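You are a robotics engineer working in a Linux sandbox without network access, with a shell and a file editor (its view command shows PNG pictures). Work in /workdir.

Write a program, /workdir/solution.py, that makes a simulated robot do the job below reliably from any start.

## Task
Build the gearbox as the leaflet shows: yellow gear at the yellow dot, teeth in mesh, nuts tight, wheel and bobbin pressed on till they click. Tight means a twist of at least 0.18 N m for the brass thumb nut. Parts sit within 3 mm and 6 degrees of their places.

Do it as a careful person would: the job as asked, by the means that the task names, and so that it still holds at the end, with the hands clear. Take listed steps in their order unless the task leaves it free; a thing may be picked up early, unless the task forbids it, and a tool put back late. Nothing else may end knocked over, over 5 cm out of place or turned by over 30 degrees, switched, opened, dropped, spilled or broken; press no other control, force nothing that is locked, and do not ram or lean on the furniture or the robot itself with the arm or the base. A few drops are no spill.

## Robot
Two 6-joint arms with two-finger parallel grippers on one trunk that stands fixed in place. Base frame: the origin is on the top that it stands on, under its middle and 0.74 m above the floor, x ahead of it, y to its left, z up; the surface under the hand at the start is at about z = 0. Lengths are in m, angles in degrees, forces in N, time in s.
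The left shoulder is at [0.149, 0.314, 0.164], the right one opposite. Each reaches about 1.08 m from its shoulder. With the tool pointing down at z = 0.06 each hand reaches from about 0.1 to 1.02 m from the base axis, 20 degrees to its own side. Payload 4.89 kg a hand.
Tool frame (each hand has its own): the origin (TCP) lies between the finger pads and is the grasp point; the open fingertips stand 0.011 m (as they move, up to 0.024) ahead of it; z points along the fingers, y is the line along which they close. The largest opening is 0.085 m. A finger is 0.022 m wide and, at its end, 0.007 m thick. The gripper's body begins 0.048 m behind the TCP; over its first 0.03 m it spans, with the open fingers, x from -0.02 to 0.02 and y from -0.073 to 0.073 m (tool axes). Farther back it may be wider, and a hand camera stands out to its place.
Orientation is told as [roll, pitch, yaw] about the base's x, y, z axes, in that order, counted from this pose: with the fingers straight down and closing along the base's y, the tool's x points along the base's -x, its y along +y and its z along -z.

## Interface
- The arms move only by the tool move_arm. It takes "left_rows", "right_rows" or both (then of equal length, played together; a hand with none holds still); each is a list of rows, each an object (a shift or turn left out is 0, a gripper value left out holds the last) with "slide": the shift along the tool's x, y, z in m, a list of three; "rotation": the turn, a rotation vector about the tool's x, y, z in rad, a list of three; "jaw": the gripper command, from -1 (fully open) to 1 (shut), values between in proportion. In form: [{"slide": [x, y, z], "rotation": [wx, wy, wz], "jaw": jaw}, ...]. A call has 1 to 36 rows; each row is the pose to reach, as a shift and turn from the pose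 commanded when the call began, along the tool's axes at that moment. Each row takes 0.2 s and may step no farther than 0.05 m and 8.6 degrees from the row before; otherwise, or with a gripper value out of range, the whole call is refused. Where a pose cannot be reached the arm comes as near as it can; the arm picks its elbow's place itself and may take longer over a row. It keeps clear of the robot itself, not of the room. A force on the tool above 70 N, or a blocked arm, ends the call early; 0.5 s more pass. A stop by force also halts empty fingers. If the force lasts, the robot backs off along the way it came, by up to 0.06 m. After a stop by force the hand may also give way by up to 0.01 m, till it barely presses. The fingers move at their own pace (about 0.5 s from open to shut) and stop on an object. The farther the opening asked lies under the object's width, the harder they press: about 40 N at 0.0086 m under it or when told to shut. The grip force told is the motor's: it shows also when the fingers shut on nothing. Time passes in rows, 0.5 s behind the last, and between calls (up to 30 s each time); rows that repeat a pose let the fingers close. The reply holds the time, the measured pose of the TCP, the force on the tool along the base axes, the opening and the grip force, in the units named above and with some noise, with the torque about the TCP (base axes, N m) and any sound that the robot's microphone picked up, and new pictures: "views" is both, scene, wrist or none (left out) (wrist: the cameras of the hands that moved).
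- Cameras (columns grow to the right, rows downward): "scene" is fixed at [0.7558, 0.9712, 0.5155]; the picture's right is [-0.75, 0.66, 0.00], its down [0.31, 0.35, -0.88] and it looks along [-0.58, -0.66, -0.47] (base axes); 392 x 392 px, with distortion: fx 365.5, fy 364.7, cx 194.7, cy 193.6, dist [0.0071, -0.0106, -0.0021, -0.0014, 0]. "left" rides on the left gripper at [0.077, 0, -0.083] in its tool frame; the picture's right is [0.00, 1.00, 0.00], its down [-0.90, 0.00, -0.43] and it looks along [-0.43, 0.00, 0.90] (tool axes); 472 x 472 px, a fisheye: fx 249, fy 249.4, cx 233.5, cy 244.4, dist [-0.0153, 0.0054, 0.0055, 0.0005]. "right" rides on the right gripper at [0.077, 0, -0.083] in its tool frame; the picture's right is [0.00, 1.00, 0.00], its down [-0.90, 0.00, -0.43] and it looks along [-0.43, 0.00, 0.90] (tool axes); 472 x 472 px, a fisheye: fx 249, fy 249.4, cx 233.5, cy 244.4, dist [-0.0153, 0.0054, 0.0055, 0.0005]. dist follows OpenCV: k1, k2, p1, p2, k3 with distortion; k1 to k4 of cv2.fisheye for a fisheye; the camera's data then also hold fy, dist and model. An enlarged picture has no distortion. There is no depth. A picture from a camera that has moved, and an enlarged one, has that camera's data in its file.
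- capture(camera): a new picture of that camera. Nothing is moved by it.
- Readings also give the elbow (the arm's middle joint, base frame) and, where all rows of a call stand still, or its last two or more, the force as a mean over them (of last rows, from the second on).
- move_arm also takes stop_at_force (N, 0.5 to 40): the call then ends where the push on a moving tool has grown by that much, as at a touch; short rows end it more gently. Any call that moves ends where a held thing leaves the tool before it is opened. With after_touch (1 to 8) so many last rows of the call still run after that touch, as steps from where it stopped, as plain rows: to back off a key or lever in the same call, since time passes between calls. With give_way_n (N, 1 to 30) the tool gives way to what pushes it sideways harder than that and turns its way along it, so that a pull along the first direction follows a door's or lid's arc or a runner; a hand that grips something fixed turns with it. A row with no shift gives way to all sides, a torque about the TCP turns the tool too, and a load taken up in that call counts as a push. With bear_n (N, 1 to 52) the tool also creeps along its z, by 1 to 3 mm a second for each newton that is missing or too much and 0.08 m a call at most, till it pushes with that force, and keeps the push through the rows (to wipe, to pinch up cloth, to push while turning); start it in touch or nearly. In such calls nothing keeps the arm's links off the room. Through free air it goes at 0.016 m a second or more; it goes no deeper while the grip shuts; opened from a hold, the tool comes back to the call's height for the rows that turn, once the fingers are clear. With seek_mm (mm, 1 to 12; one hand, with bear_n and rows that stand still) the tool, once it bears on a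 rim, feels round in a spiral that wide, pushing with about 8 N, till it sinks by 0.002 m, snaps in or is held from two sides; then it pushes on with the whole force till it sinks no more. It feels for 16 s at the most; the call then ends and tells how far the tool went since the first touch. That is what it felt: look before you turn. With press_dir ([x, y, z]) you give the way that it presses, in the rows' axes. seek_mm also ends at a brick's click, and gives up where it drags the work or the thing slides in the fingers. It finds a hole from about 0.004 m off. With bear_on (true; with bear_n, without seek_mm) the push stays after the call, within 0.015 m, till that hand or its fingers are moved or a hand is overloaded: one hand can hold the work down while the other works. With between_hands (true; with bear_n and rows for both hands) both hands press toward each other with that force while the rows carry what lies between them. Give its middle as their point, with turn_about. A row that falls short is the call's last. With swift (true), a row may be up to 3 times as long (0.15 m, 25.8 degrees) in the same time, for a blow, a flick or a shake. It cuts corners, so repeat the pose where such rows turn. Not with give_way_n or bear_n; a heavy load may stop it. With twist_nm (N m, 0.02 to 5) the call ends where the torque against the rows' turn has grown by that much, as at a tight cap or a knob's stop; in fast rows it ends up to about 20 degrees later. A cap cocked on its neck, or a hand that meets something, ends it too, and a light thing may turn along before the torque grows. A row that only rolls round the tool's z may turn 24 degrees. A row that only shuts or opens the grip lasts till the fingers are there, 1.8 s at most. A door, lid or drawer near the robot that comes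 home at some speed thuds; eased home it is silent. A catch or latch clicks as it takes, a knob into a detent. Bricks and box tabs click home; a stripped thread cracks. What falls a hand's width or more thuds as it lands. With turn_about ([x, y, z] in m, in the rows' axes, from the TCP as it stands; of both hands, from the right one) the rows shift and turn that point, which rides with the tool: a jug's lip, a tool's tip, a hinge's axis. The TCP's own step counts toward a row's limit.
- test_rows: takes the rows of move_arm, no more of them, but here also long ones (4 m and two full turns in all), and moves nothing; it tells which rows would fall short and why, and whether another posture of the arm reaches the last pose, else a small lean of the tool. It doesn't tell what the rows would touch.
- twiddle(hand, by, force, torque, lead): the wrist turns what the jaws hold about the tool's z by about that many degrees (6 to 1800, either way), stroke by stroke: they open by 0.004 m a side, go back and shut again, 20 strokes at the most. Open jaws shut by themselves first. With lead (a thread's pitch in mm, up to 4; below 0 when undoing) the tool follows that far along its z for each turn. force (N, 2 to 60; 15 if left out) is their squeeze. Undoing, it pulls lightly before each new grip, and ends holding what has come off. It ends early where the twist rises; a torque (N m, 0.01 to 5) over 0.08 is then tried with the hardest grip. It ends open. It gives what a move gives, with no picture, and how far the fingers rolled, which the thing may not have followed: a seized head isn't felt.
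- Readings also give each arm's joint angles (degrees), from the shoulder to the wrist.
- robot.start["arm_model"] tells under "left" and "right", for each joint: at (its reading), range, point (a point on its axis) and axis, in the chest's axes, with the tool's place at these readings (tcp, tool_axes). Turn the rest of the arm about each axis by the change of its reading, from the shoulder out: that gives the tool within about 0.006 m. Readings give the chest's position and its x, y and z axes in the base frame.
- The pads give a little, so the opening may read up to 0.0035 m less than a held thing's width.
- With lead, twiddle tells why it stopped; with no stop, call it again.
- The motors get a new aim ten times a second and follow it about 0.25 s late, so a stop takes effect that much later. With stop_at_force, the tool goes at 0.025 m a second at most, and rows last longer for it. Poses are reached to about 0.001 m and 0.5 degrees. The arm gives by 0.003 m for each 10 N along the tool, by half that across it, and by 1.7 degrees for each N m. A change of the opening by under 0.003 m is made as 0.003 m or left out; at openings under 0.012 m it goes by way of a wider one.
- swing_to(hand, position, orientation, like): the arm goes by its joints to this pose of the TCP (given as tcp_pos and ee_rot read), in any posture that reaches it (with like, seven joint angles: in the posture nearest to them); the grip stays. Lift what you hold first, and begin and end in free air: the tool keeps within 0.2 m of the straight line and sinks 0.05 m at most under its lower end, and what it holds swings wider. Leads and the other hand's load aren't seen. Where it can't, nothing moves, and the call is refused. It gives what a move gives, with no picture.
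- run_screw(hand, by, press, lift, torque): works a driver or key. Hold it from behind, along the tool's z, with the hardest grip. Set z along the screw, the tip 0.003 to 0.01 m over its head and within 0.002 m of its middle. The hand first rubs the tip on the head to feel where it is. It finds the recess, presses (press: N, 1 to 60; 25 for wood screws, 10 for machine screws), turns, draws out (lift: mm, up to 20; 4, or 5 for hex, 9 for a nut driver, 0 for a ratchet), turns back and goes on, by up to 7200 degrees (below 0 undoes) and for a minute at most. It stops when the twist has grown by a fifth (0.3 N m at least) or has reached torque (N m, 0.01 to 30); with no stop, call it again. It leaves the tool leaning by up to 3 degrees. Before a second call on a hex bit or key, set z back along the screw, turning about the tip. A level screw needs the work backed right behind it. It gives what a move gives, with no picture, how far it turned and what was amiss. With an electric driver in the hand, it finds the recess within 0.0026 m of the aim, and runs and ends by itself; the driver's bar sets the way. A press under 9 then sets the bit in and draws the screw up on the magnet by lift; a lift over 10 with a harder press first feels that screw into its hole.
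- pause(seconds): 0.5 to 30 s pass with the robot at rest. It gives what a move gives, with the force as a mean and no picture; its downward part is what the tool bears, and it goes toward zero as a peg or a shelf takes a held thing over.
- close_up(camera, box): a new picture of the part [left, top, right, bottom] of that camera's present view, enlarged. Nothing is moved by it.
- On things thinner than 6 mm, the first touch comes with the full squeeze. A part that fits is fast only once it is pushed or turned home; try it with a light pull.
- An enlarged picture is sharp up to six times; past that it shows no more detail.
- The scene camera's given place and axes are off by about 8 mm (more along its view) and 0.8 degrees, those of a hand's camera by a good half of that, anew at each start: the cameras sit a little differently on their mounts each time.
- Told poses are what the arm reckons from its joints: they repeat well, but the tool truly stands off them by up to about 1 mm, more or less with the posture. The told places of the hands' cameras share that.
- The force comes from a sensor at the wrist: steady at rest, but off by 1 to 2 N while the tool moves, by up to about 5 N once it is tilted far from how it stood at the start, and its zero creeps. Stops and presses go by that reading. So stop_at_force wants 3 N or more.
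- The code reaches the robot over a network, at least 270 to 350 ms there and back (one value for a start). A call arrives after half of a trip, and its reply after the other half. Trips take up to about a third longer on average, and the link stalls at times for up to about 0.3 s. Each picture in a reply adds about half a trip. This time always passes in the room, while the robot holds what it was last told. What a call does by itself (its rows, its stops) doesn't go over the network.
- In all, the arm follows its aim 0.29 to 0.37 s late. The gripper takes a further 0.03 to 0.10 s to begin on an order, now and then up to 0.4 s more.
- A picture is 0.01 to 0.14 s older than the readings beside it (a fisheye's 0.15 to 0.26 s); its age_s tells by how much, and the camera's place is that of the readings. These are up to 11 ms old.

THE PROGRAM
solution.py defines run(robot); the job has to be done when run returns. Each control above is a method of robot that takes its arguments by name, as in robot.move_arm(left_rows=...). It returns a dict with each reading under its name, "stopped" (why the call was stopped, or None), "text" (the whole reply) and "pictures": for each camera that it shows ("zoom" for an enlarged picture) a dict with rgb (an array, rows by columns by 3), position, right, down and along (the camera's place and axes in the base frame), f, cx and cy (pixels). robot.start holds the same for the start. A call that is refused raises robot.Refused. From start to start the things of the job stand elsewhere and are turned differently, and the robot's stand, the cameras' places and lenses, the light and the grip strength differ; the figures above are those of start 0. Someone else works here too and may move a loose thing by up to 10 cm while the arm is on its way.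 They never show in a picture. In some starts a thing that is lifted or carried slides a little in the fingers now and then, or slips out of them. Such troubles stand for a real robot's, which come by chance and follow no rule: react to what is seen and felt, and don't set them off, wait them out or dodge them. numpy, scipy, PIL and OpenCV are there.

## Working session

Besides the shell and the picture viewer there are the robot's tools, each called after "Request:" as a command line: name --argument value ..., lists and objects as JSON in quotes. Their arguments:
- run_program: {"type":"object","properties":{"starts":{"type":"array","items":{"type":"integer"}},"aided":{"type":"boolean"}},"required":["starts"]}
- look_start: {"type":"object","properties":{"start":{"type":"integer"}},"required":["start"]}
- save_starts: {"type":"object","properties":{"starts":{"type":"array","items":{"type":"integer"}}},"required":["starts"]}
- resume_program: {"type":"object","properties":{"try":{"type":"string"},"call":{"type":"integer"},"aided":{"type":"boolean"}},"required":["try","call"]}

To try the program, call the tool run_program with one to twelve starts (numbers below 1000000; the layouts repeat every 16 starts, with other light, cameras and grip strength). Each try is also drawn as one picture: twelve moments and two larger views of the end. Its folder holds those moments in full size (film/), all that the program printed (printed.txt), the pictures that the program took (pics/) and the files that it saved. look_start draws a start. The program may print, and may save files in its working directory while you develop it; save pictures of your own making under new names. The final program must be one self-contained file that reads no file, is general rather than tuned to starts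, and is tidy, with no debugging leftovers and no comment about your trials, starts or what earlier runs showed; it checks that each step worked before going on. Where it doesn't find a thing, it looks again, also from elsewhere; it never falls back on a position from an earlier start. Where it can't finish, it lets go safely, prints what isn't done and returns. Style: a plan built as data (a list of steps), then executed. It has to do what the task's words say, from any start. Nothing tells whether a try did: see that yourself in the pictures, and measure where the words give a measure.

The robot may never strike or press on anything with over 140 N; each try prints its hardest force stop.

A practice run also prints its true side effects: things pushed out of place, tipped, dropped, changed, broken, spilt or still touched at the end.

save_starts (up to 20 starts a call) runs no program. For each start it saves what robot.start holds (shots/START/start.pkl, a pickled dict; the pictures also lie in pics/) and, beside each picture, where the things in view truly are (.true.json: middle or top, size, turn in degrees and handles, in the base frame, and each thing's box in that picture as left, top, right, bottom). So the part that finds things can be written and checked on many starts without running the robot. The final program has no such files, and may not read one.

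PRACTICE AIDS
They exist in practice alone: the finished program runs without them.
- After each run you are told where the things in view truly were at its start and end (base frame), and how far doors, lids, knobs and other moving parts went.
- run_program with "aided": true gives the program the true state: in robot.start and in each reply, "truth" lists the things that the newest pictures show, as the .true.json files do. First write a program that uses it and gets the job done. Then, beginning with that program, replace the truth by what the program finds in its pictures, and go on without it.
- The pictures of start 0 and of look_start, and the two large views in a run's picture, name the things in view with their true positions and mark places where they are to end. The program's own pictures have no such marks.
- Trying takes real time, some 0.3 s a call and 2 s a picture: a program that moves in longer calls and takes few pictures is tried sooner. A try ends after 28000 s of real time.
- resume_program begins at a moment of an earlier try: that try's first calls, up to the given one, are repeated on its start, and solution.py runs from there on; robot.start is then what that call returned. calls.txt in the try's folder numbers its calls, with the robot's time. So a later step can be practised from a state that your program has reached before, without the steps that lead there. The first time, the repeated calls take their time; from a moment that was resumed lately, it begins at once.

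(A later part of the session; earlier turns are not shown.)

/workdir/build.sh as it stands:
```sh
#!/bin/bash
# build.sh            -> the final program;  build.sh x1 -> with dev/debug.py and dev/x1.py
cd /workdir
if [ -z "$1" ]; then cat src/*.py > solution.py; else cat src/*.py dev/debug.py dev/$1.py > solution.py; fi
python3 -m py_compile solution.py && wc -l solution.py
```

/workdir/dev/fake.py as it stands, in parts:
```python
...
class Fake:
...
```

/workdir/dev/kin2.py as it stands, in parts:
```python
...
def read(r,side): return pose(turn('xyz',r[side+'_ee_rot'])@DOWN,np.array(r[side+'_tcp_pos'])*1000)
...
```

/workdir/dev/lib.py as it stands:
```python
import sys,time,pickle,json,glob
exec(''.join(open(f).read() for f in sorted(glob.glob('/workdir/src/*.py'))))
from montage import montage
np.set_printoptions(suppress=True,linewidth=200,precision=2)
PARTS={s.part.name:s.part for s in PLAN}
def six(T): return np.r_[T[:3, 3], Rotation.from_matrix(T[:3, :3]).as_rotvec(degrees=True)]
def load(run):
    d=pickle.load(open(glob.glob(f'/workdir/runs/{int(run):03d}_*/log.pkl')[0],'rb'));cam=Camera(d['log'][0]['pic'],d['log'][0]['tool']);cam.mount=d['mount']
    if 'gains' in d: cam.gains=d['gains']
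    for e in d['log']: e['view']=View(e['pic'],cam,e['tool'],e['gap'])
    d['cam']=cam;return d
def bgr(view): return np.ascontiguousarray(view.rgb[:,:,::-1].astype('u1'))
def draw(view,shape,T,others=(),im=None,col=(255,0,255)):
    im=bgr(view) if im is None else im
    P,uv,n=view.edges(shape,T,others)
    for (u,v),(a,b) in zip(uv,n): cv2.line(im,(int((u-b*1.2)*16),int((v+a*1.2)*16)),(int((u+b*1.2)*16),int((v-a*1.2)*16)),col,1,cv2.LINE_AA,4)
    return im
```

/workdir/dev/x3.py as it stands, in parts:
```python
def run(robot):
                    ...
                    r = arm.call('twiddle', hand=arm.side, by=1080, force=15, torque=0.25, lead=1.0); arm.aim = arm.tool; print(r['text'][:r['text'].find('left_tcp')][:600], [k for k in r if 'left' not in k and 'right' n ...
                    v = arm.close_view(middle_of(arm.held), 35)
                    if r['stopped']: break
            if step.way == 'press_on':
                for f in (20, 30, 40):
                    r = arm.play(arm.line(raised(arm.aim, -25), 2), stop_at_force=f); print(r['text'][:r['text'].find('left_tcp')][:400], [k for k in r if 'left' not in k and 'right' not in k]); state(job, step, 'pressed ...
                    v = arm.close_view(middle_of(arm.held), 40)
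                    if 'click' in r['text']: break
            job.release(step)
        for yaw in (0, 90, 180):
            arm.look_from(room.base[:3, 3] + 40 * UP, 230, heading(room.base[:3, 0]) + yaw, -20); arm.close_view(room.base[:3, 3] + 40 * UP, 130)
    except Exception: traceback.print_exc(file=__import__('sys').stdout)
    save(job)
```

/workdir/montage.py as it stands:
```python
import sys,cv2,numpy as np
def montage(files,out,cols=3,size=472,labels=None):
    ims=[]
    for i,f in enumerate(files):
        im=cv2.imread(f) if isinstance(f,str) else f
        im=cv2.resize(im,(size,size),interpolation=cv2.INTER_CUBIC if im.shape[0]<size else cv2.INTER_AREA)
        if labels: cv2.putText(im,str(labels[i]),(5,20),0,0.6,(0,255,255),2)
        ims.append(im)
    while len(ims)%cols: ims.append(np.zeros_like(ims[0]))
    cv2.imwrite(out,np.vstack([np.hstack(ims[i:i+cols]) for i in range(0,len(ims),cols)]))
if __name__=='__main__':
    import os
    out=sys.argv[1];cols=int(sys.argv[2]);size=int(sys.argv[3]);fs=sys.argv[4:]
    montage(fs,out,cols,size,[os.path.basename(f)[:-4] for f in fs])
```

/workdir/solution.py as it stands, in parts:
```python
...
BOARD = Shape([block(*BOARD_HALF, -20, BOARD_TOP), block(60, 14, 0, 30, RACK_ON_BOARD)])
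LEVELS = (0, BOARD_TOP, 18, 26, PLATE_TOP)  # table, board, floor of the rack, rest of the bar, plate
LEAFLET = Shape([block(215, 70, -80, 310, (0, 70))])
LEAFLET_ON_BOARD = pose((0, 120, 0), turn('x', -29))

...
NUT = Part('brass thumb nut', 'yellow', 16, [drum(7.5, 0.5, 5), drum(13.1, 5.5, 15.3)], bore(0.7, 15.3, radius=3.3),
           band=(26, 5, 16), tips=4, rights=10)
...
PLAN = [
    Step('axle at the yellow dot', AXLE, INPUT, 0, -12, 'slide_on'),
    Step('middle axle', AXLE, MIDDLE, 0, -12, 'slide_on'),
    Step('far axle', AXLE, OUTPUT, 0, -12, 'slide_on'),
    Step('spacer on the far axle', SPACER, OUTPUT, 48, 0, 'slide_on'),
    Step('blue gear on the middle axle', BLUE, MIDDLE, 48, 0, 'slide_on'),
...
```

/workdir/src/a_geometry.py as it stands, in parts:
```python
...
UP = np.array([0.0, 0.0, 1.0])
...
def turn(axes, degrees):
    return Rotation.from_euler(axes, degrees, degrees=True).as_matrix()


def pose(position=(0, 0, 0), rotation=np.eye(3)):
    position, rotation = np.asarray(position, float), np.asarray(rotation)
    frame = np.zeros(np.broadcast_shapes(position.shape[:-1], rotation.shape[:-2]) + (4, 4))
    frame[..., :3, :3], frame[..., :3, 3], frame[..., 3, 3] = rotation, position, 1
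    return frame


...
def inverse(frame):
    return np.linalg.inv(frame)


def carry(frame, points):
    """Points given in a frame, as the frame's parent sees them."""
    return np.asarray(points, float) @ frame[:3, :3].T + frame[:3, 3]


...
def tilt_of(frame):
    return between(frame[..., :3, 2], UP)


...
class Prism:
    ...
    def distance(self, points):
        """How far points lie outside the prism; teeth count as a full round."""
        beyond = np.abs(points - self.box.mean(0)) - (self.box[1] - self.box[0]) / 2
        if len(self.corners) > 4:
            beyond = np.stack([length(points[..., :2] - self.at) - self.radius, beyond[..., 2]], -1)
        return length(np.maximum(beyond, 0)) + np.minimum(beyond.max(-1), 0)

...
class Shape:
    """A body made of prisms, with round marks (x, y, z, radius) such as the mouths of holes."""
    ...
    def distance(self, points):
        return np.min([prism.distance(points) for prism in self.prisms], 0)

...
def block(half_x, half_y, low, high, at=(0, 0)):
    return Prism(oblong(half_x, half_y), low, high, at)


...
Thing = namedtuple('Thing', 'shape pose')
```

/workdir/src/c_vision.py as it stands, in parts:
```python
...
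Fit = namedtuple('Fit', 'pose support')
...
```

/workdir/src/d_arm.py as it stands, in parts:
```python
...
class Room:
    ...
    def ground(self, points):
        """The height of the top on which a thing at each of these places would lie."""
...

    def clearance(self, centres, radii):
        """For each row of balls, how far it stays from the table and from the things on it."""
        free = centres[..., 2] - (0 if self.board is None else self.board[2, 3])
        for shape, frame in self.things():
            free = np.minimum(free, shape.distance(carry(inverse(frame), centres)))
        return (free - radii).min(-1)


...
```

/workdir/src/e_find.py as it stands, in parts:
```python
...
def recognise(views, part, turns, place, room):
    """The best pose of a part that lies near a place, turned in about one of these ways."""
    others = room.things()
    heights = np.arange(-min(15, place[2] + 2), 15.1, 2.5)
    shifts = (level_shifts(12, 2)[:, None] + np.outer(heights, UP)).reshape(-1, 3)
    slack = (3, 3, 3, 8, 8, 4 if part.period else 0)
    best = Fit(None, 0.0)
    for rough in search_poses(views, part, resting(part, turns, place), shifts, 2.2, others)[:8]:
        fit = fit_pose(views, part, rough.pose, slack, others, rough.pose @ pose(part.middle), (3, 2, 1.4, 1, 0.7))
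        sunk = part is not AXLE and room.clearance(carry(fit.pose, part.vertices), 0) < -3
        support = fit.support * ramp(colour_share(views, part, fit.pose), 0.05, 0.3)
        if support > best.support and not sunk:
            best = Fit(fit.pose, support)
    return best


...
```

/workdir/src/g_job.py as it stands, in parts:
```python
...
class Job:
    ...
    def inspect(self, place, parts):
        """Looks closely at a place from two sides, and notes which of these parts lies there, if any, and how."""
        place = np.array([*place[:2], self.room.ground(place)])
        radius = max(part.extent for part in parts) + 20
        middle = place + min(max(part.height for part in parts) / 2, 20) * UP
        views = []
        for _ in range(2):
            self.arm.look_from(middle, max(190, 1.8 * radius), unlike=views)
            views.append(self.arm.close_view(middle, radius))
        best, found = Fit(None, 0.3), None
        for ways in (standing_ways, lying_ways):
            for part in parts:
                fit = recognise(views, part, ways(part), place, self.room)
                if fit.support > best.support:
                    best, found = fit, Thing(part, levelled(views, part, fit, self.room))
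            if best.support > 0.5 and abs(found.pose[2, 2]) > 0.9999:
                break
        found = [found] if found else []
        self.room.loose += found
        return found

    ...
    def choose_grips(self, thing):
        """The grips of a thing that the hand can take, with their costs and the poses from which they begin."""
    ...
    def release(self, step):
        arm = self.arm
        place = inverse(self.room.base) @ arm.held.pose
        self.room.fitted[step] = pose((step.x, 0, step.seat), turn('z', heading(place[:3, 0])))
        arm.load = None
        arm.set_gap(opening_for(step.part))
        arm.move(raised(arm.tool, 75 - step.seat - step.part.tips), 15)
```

View /workdir/pics/a.png

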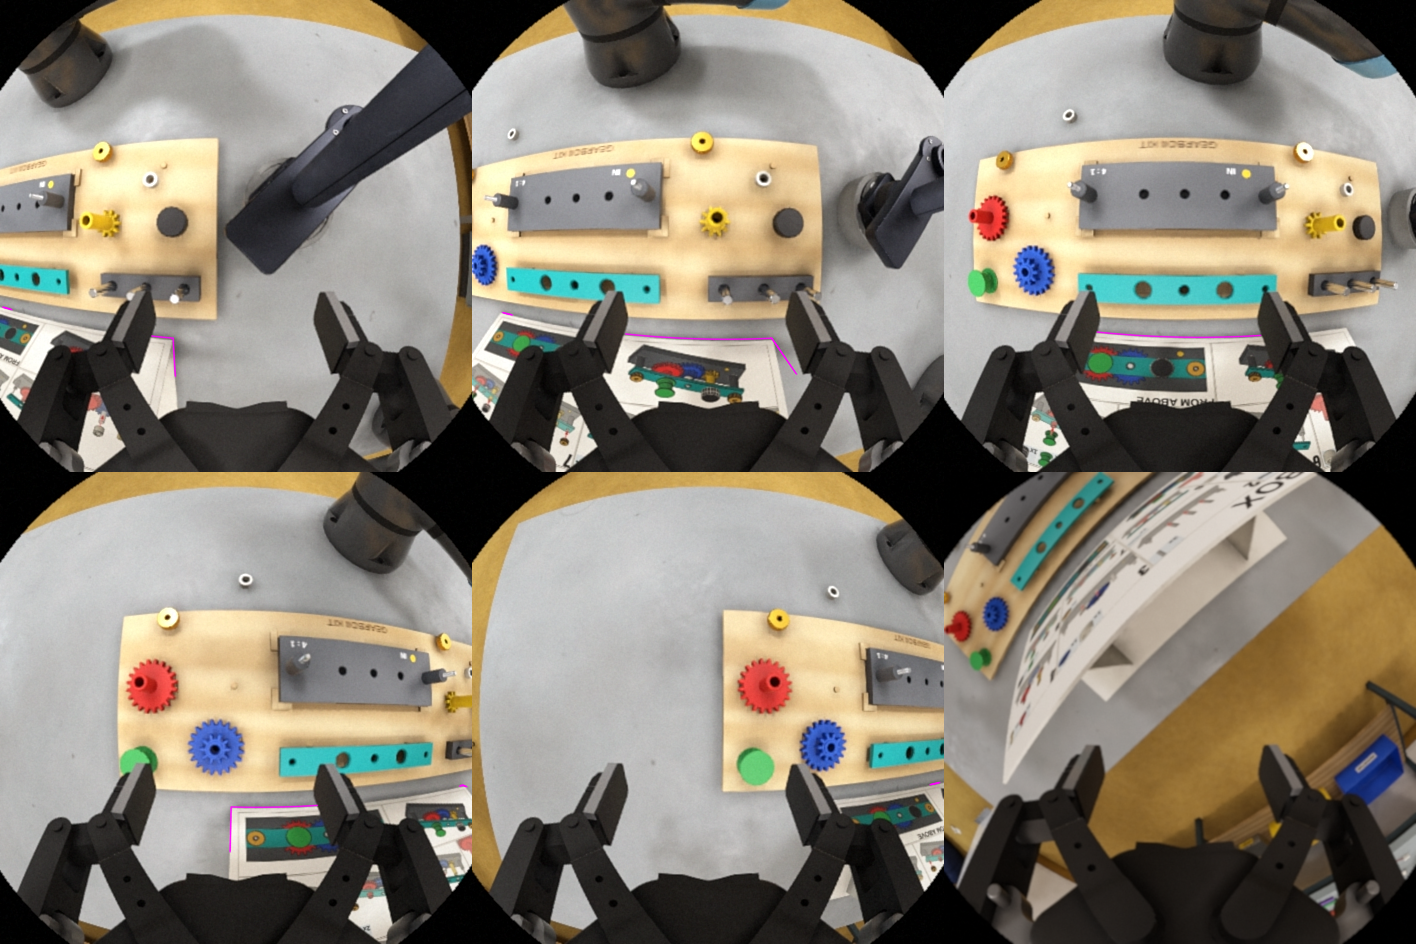

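```bash
cd /workdir && python3 - <<'E'
p='src/b_kit.py';s=open(p).read()
s=s.replace('''LEAFLET = Shape([block(215, 70, -80, 310, (0, 70))])
''','''LEAFLET = Shape([block(350, 70, -80, 310, (0, 70))])  # the room in which it may stand, leaning back
''')
open(p,'w').write(s)
p='src/d_arm.py';s=open(p).read()
s=s.replace('''    def clearance(self, centres, radii):
        """For each row''','''    def sunk(self, points):
        """How deep the deepest of these points would lie in the table or the board."""
        local = carry(inverse(self.board), points)
        return -min(local[:, 2].min(), BOARD.distance(local).min())

    def clearance(self, centres, radii):
        """For each row''')
open(p,'w').write(s)
p='src/e_find.py';s=open(p).read()
s=s.replace("room.clearance(carry(fit.pose, part.vertices), 0) < -3","room.sunk(carry(fit.pose, part.vertices)) > 3")
open(p,'w').write(s)
p='src/g_job.py';s=open(p).read()
s=s.replace("best, found = Fit(None, 0.3), None","best, found = Fit(None, 0.45), None")
open(p,'w').write(s)
p='dev/debug.py';s=open(p).read()
s+='''SNAPS = {}
def snap(job):
    r = job.room
    SNAPS[CALLS[0]] = dict(side=job.arm.side, base=r.base.tolist(), board=r.board.tolist(), mount=job.arm.camera.mount.tolist(), gains=job.arm.camera.gains.tolist(),
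        loose=[(t.shape.name, t.pose.tolist()) for t in r.loose], fitted={PLAN.index(s): p.tolist() for s, p in r.fitted.items()}, calls=CALLS[0])
    print(f'  snap {CALLS[0]}'); pickle.dump(SNAPS, open('snaps.pkl', 'wb'))
def restore(job, s):
    P = {x.part.name: x.part for x in PLAN}; r = job.room
    job.arm = [a for a in job.arms if a.side == s['side']][0]; r.base = np.array(s['base']); r.board = np.array(s['board'])
    job.arm.camera.mount = np.array(s['mount']); job.arm.camera.gains = np.array(s['gains'], np.float32); CALLS[0] = s['calls']
    r.loose = [Thing(P[n], np.array(p)) for n, p in s['loose']]; r.fitted = {PLAN[i]: np.array(p) for i, p in s['fitted'].items()}
STATE = None
'''
open(p,'w').write(s)
p='dev/x3.py';s=open(p).read()
s=s.replace("            job.release(step)\n","            job.release(step); snap(job)\n")
open(p,'w').write(s)
E
./build.sh x3
```

```text
1403 solution.py
```

Request:
run_program --starts '[8]'

```text
start 8: the program ran to its end; ended at 430 s after 206 calls; force stops 0; side effects: none; picture: runs/013_start8/film.png
truly, at the start (base frame, m): steel axle middle [0.148, -0.014, 0.048], turned -45.0 degrees; steel axle middle [0.18, -0.046, 0.048], turned -45.0 degrees; steel axle middle [0.212, -0.078, 0.048], turned -45.0 degrees; small yellow gear middle [0.166, -0.138, 0.044], turned -45.0 degrees; blue double gear middle [0.463, -0.35, 0.027], turned -45.0 degrees; white spacer middle [0.289, -0.476, 0.006], turned -92.0 degrees; white spacer middle [0.091, -0.134, 0.02], turned 96.0 degrees; large red gear middle [0.468, -0.454, 0.038], turned -45.0 degrees; teal bridge bar middle [0.343, -0.209, 0.03], turned -45.0 degrees; brass thumb nut middle [0.111, -0.214, 0.022], turned 131.0 degrees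; brass thumb nut middle [0.398, -0.498, 0.022], turned 27.0 degrees; black hand wheel middle [0.106, -0.078, 0.023], turned -45.0 degrees; green bobbin middle [0.541, -0.399, 0.029], turned -45.0 degrees; gearbox leaflet middle [0.431, -0.064, 0.133], turned -46.0 degrees
truly, at the end (base frame, m): steel axle middle [0.264, -0.278, 0.048], turned -90.0 degrees; steel axle middle [0.232, -0.246, 0.048], turned -119.0 degrees; small yellow gear middle [0.232, -0.245, 0.06], turned -81.0 degrees; blue double gear middle [0.264, -0.277, 0.043], turned -44.0 degrees; white spacer middle [0.295, -0.309, 0.036], turned -78.0 degrees; white spacer middle [0.264, -0.277, 0.062], turned 66.0 degrees; large red gear middle [0.295, -0.309, 0.066], turned -27.0 degrees; teal bridge bar middle [0.269, -0.283, 0.073], turned -45.0 degrees; brass thumb nut middle [0.101, -0.281, 0.012], turned -154.0 degrees; brass thumb nut middle [0.398, -0.498, 0.022], turned 27.0 degrees; black hand wheel middle [0.106, -0.078, 0.023], turned -45.0 degrees; green bobbin middle [0.513, -0.389, 0.029], turned -40.0 degrees; gearbox base middle [0.269, -0.283, 0.052], turned -45.0 degrees; gearbox kit board middle [0.294, -0.258, 0.015], turned -45.0 degrees; gearbox leaflet middle [0.431, -0.064, 0.133], turned -46.0 degrees
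.  ]
  [164] hover foot [-0.32  0.72 50.97] tilt [ 0.   -0.07] F [-0.64 -0.5   0.4 ] gap 18.0 stop 
  [165] felt foot [ 0.1   0.72 12.17] tilt [ 0.   -0.07] F [-0.57 -1.13  1.5 ] gap 18.0 stop stopped in row 12 (right hand): the force on the tool change
  snap 167
yellow gear in mesh at the yellow dot
  [172] picked small yellow gear slant 0 tool tilt 0 middle [-0.86  0.68 29.25] gap 17.2
  [174] in hand: shift [ 0.12 -0.58 -0.26] axis [0.34 0.16 0.  ]
  [175] hover foot [ 0.27  0.16 50.86] tilt [-0.04  0.06] F [-1.27 -0.42  0.  ] gap 17.2 stop 
  [176] felt foot [0.62 0.37 0.06] tilt [-0.04  0.06] F [-0.71 -0.14  0.9 ] gap 17.2 stop stopped in row 15 (right hand): the force on the tool change
  snap 178
spacer on the blue gear
  [183] picked white spacer slant 0 tool tilt 0 middle [-0.48  0.3  21.05] gap 17.2
  [185] in hand: shift [-0.08 -0.12  0.09] axis [0.6  0.06 0.  ]
  [186] hover foot [ 0.42  0.57 51.31] tilt [0.2  0.06] F [-0.42 -0.57 -0.2 ] gap 17.2 stop 
  [187] felt foot [ 0.25  0.36 26.01] tilt [0.1  0.06] F [-0.07 -0.07  1.1 ] gap 17.2 stop stopped in row 9 (right hand): the force on the tool changed
  snap 189
bridge bar on the posts
  [194] picked teal bridge bar slant 0 tool tilt 0 middle [ 0.01 -0.1  16.75] gap 32.0
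  [196] in hand: shift [-0.23  0.06  0.22] axis [ 0.05 -0.04  0.  ]
  [197] hover foot [ 0.23 -0.24 63.28] tilt [-0.05 -0.04] F [-0.42 -0.   -0.1 ] gap 32.0 stop 
  [198] felt foot [ 0.3  -0.03 38.58] tilt [-0.05 -0.04] F [-1.2   0.07  0.9 ] gap 32.0 stop stopped in row 9 (right hand): the force on the tool changed
  snap 200
nut tight at the yellow dot
  [205] picked brass thumb nut slant 10 tool tilt 10 middle [-0.72 -0.28 19.01] gap 24.8
Traceback (most recent call last):
  File "solution.py", line 1378, in run
    job.fetch(step.part)
    ~~~~~~~~~^^^^^^^^^^^
  File "solution.py", line 1275, in fetch
    self.set_down()
    ~~~~~~~~~~~~~^^
  File "solution.py", line 1255, in set_down
    choice = arm.travel(hovers, np.where(free > 0.3, 4 * costs[way] + arm.effort(hovers) + away / 2, np.inf))
  File "solution.py", line 873, in travel
    self.arrive(np.concatenate([route, goals[index][None]]), gap)
    ~~~~~~~~~~~^^^^^^^^^^^^^^^^^^^^^^^^^^^^^^^^^^^^^^^^^^^^^^^^^^
  File "solution.py", line 861, in arrive
    raise Trouble(f'a move did not arrive ({stopped or "it fell short"})')
<run_path>.Trouble: a move did not arrive (stopped in row 6 (right hand): the held thing left the tool; the commanded pose is now the measured one)
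```

```bash
cd /workdir; sed -n '/^spacer on the blue/,$p' runs/013_start8/printed.txt | cut -c1-700
```

```text
spacer on the blue gear
  [183] picked white spacer slant 0 tool tilt 0 middle [-0.48  0.3  21.05] gap 17.2
  [185] in hand: shift [-0.08 -0.12  0.09] axis [0.6  0.06 0.  ]
  [186] hover foot [ 0.42  0.57 51.31] tilt [0.2  0.06] F [-0.42 -0.57 -0.2 ] gap 17.2 stop 
  [187] felt foot [ 0.25  0.36 26.01] tilt [0.1  0.06] F [-0.07 -0.07  1.1 ] gap 17.2 stop stopped in row 9 (right hand): the force on the tool changed
  snap 189
bridge bar on the posts
  [194] picked teal bridge bar slant 0 tool tilt 0 middle [ 0.01 -0.1  16.75] gap 32.0
  [196] in hand: shift [-0.23  0.06  0.22] axis [ 0.05 -0.04  0.  ]
  [197] hover foot [ 0.23 -0.24 63.28] tilt [-0.05 -0.04] F [-0.42 -0.   -0.1 ] gap 32.0 stop 
  [198] felt foot [ 0.3  -0.03 38.58] tilt [-0.05 -0.04] F [-1.2   0.07  0.9 ] gap 32.0 stop stopped in row 9 (right hand): the force on the tool changed
  snap 200
nut tight at the yellow dot
  [205] picked brass thumb nut slant 10 tool tilt 10 middle [-0.72 -0.28 19.01] gap 24.8
Traceback (most recent call last):
  File "solution.py", line 1378, in run
    job.fetch(step.part)
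    ~~~~~~~~~^^^^^^^^^^^
  File "solution.py", line 1275, in fetch
    self.set_down()
    ~~~~~~~~~~~~~^^
  File "solution.py", line 1255, in set_down
    choice = arm.travel(hovers, np.where(free > 0.3, 4 * costs[way] + arm.effort(hovers) + away / 2, np.inf))
  File "solution.py", line 873, in travel
    self.arrive(np.concatenate([route, goals[index][None]]), gap)
    ~~~~~~~~~~~^^^^^^^^^^^^^^^^^^^^^^^^^^^^^^^^^^^^^^^^^^^^^^^^^^
  File "solution.py", line 861, in arrive
    raise Trouble(f'a move did not arrive ({stopped or "it fell short"})')
<run_path>.Trouble: a move did not arrive (stopped in row 6 (right hand): the held thing left the tool; the commanded pose is now the measured one)
```

```bash
cd /workdir && grep -n "inspect" runs/013_start8/printed.txt | cut -c1-200; cat > dev/t12.py <<'E'
exec(open('dev/lib.py').read())
d=load(13)
for e in d['log']:
    if e['n']>36: print(e['n'],e['tag'] if isinstance(e['tag'],str) else 'insp',np.round(e['tool'][:3,3]),end='; ')
fs=sorted(glob.glob('runs/013*/film/*.png'))
montage([cv2.imread(f)[100:340,200:440] for f in fs],'pics/a.png',4,300,[f.split('/')[-1] for f in fs])
E
rm -f pics/a.png; python3 dev/t12.py
```

```text
2:  [29] inspect [ 345. -209.   22.] ['teal bridge bar'] -> [('teal bridge bar', array([ 343.07, -208.31,   29.85]), 0.0)] [0.79] 4.6
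3:  [33] inspect [ 468. -455.   22.] ['large red gear'] -> [('large red gear', array([ 468.49, -453.6 ,   37.35]), 0.0)] [0.68] 0.9
4:  [37] inspect [ 463. -351.   22.] ['blue double gear'] -> [('blue double gear', array([ 462.95, -349.66,   27.78]), 0.6)] [0.68] 1.3
5:  [41] inspect [ 542. -397.   22.] ['green bobbin'] -> [] [0.02, 0.26] 3.4
6:  [45] inspect [ 563. -372.   10.] ['green bobbin'] -> [] [0.0, 0.0] 2.8
7:  [49] inspect [ 522. -374.   22.] ['green bobbin'] -> [('green bobbin', array([ 512.9 , -389.13,   28.85]), 0.0)] [0.0, 0.58] 4.1
8:  [53] inspect [ 166. -139.   22.] ['small yellow gear', 'brass thumb nut'] -> [('small yellow gear', array([ 166.15, -137.36,   43.35]), 0.0)] [0.73, 0.25] 1.4
9:  [57] inspect [ 112. -214.   22.] ['brass thumb nut'] -> [('brass thumb nut', array([ 111.23, -213.89,   21.85]), 0.0)] [0.8] 0.5
10:  [61] inspect [ 398. -499.   22.] ['brass thumb nut'] -> [('brass thumb nut', array([ 398.29, -498.94,   21.85]), 0.0)] [0.69] 0.6
11:  [66] inspect [212. -78.  -0.] ['steel axle'] -> [('steel axle', array([212.53, -77.72,  47.85]), 0.0)] [0.74] 0.5
12:  [70] inspect [180. -46.  -0.] ['steel axle'] -> [('steel axle', array([180.35, -45.56,  47.85]), 0.0)] [0.72] 0.4
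13:  [74] inspect [149. -14.  -0.] ['steel axle'] -> [('steel axle', array([148.55, -13.89,  47.85]), 0.0)] [0.7] 0.4
14:  [78] inspect [105. -79.  22.] ['black hand wheel'] -> [('black hand wheel', array([106.16, -77.7 ,  22.85]), 0.0)] [0.75] 0.6
15:  [82] inspect [  90. -137.   22.] ['white spacer'] -> [('white spacer', array([  90.68, -134.18,   19.85]), 0.0)] [0.92] 0.5
16:  [86] inspect [ 288. -478.    8.] ['white spacer'] -> [('white spacer', array([ 289.64, -475.93,    5.85]), 0.0)] [0.93] 0.6
38:  [134] inspect [ 323. -512.    6.] ['white spacer'] -> [('white spacer', array([ 322.86, -512.54,    5.85]), 0.0)] [0.93] 0.5
37 insp [ 434. -343.  106.]; 39 insp [ 542. -396.  114.]; 41 insp [ 581. -436.   94.]; 43 insp [ 534. -364.   95.]; 45 insp [ 562. -372.  100.]; 47 insp [ 521. -374.  114.]; 49 insp [ 493. -366.  109.]; 51 insp [ 165. -138.  120.]; 53 insp [179. -85. 100.]; 55 insp [ 119. -199.  105.]; 57 insp [  83. -206.  102.]; 59 insp [ 398. -498.  108.]; 61 insp [ 351. -526.   88.]; 64 insp [212. -77. 134.]; 66 insp [ 241. -124.  115.]; 68 insp [180. -45. 135.]; 70 insp [220. -84. 115.]; 72 insp [148. -14. 135.]; 74 insp [188. -52. 116.]; 76 insp [104. -78. 107.]; 78 insp [ 143. -117.   88.]; 80 insp [  90. -136.  105.]; 82 insp [ 142. -151.   85.]; 84 insp [ 289. -477.   91.]; 86 insp [ 276. -530.   72.]; 89 pick [212. -78. 118.]; 94 pick [ 231. -246.  101.]; 100 pick [181. -46. 120.]; 105 pick [ 264. -278.  100.]; 111 pick [148. -14. 120.]; 116 pick [ 294. -309.  101.]; 122 pick [ 291. -478.   55.]; 127 pick [ 321. -510.   52.]; 132 insp [ 323. -512.   91.]; 134 insp [ 338. -565.   71.]; 136 pick [ 323. -513.   53.]; 141 pick [ 295. -310.  112.]; 147 pick [ 462. -350.   82.]; 152 pick [ 263. -278.  121.]; 158 pick [ 468. -454.  102.]; 163 pick [ 294. -309.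  135.]; 169 pick [ 165. -138.  114.]; 174 pick [ 230. -245.  144.]; 180 pick [  90. -135.   68.]; 185 pick [ 263. -277.  113.]; 191 pick [ 343. -208.   76.]; 196 pick [ 269. -283.  118.]; 202 pick [ 116. -207.   72.]; 
```

View /workdir/pics/a.png

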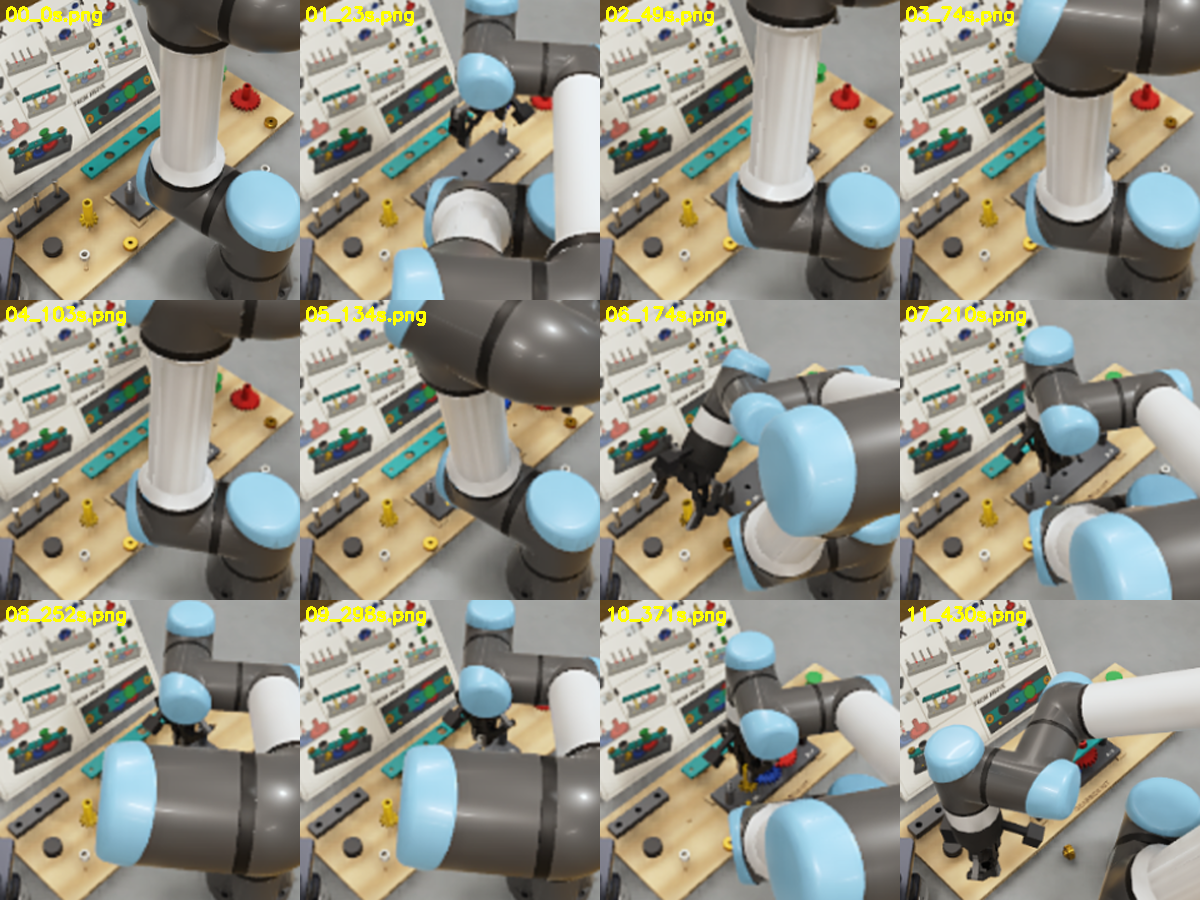

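```bash
cd /workdir && cat > dev/t13.py <<'E'
exec(open('dev/fake.py').read().split("if __name__")[0])
d=pickle.load(open('runs/013_start8/log.pkl','rb'))
f=Fake(8);job=Job(f);job.arm=arm=job.arms[1];room=job.room;room.base=d['base'];room.board=d['board'];arm.camera.mount=d['mount']
print(arm.foot, carry(inverse(room.board),arm.foot), carry(inverse(room.board),[101,-281,0]))
for s in (0,13):
    j=Job(Fake(s));print(j.arms[0].foot,carry(inverse(pose((308,272,0),turn('z',-135))),j.arms[0].foot))
for a in job.arms:
  job.arm=a;print(a.side)
  for y in range(100,-361,-40):
    row=''
    for x in range(-440,441,40):
        p=carry(room.board,(x,y,0));p[2]=room.ground(p)
        if room.clearance((p+15*UP)[None],13)<0: row+=' #';continue
        th=Thing(NUT,pose(p))
        try:
            g,c,h=job.choose_grips(th);s=180-tilt_of(g[c.argmin()]);row+=' .' if s<1 else f'{s/10:2.0f}'
        except Trouble: row+=' X'
    print(f'{y:5d}',row,flush=True)
E
timeout 570 python3 dev/t13.py; tail -3 runs/013_start8/calls.txt
```

```text
[  59.8 -420.   164.1] [ -50.73 -279.87  164.25] [-119.9  -152.45    0.15]
[ 60.  419.9 163.9] [  70.78 -279.94  163.9 ]
[ 60.2 420.  164. ] [  70.57 -279.87  164.  ]
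left
  100  . 1 0 # 1 1 1 1 1 1 1 1 1 1 1 1 1 2 2 # X X X
   60  1 # # # . . . # . . . . . . . . . 1 2 # X X X
   20  # # # # 1 . . . . . . . . . . . . 1 2 # X X X
  -20  # # # # 0 . . . # . . . . . # . 0 1 2 # X X X
  -60  # # # # 1 . . . # . . . . . # . 1 2 2 # X X X
 -100  # # X # 1 . . . . . . . . . . 0 1 2 3 # X X X
 -140  # 2 2 2 1 . . . . . . . . . . 1 2 2 4 X X X X
 -180  3 2 2 1 0 . . . 1 2 X 2 . . 0 1 2 3 4 X X X X
 -220  3 2 1 0 . . . 1 X # # # X 0 1 2 2 4 X X X X X
 -260  3 2 1 . . . . 2 # # # # X 2 2 2 4 4 X X X X X
 -300  2 1 1 . . . . 2 # # # # X 4 2 4 4 X X X X X X
 -340  1 1 0 . . . . 0 X # # # X 5 5 4 X X X X X X X
right
  100  1 1 0 # . . . . . . . . . . . . . . . # . . .
   60  2 # # # . . . # . . . . . . . . . . . # . . .
   20  # # # # 1 . . . . . . . . . . . . . . # . . .
  -20  # # # # 0 . . . # . . . . . # . . . . # . . .
  -60  # # # # . . . 0 # 0 0 0 0 . # . . . . # . . .
 -100  # # 1 # . . 0 1 1 2 2 1 1 1 0 . . . . # . . .
 -140  # 1 1 . 0 1 1 2 3 3 3 3 2 2 1 1 . . . . . . .
 -180  0 . . . 0 1 2 3 4 4 X 4 4 2 1 1 . . . . . . .
 -220  . . . . 1 1 2 4 X # # # 4 3 2 1 0 . . . . . .
 -260  . . . . 1 2 3 4 # # # # 6 4 2 1 0 . . . . . .
 -300  . . . . 1 2 3 4 # # # # 6 4 2 1 0 . . . . . .
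 -340  . . . . 1 1 2 4 X # # # 5 3 2 1 0 . . . . . .
204 425.4 s move_arm
205 427.4 s move_arm
206 430.0 s move_arm
```

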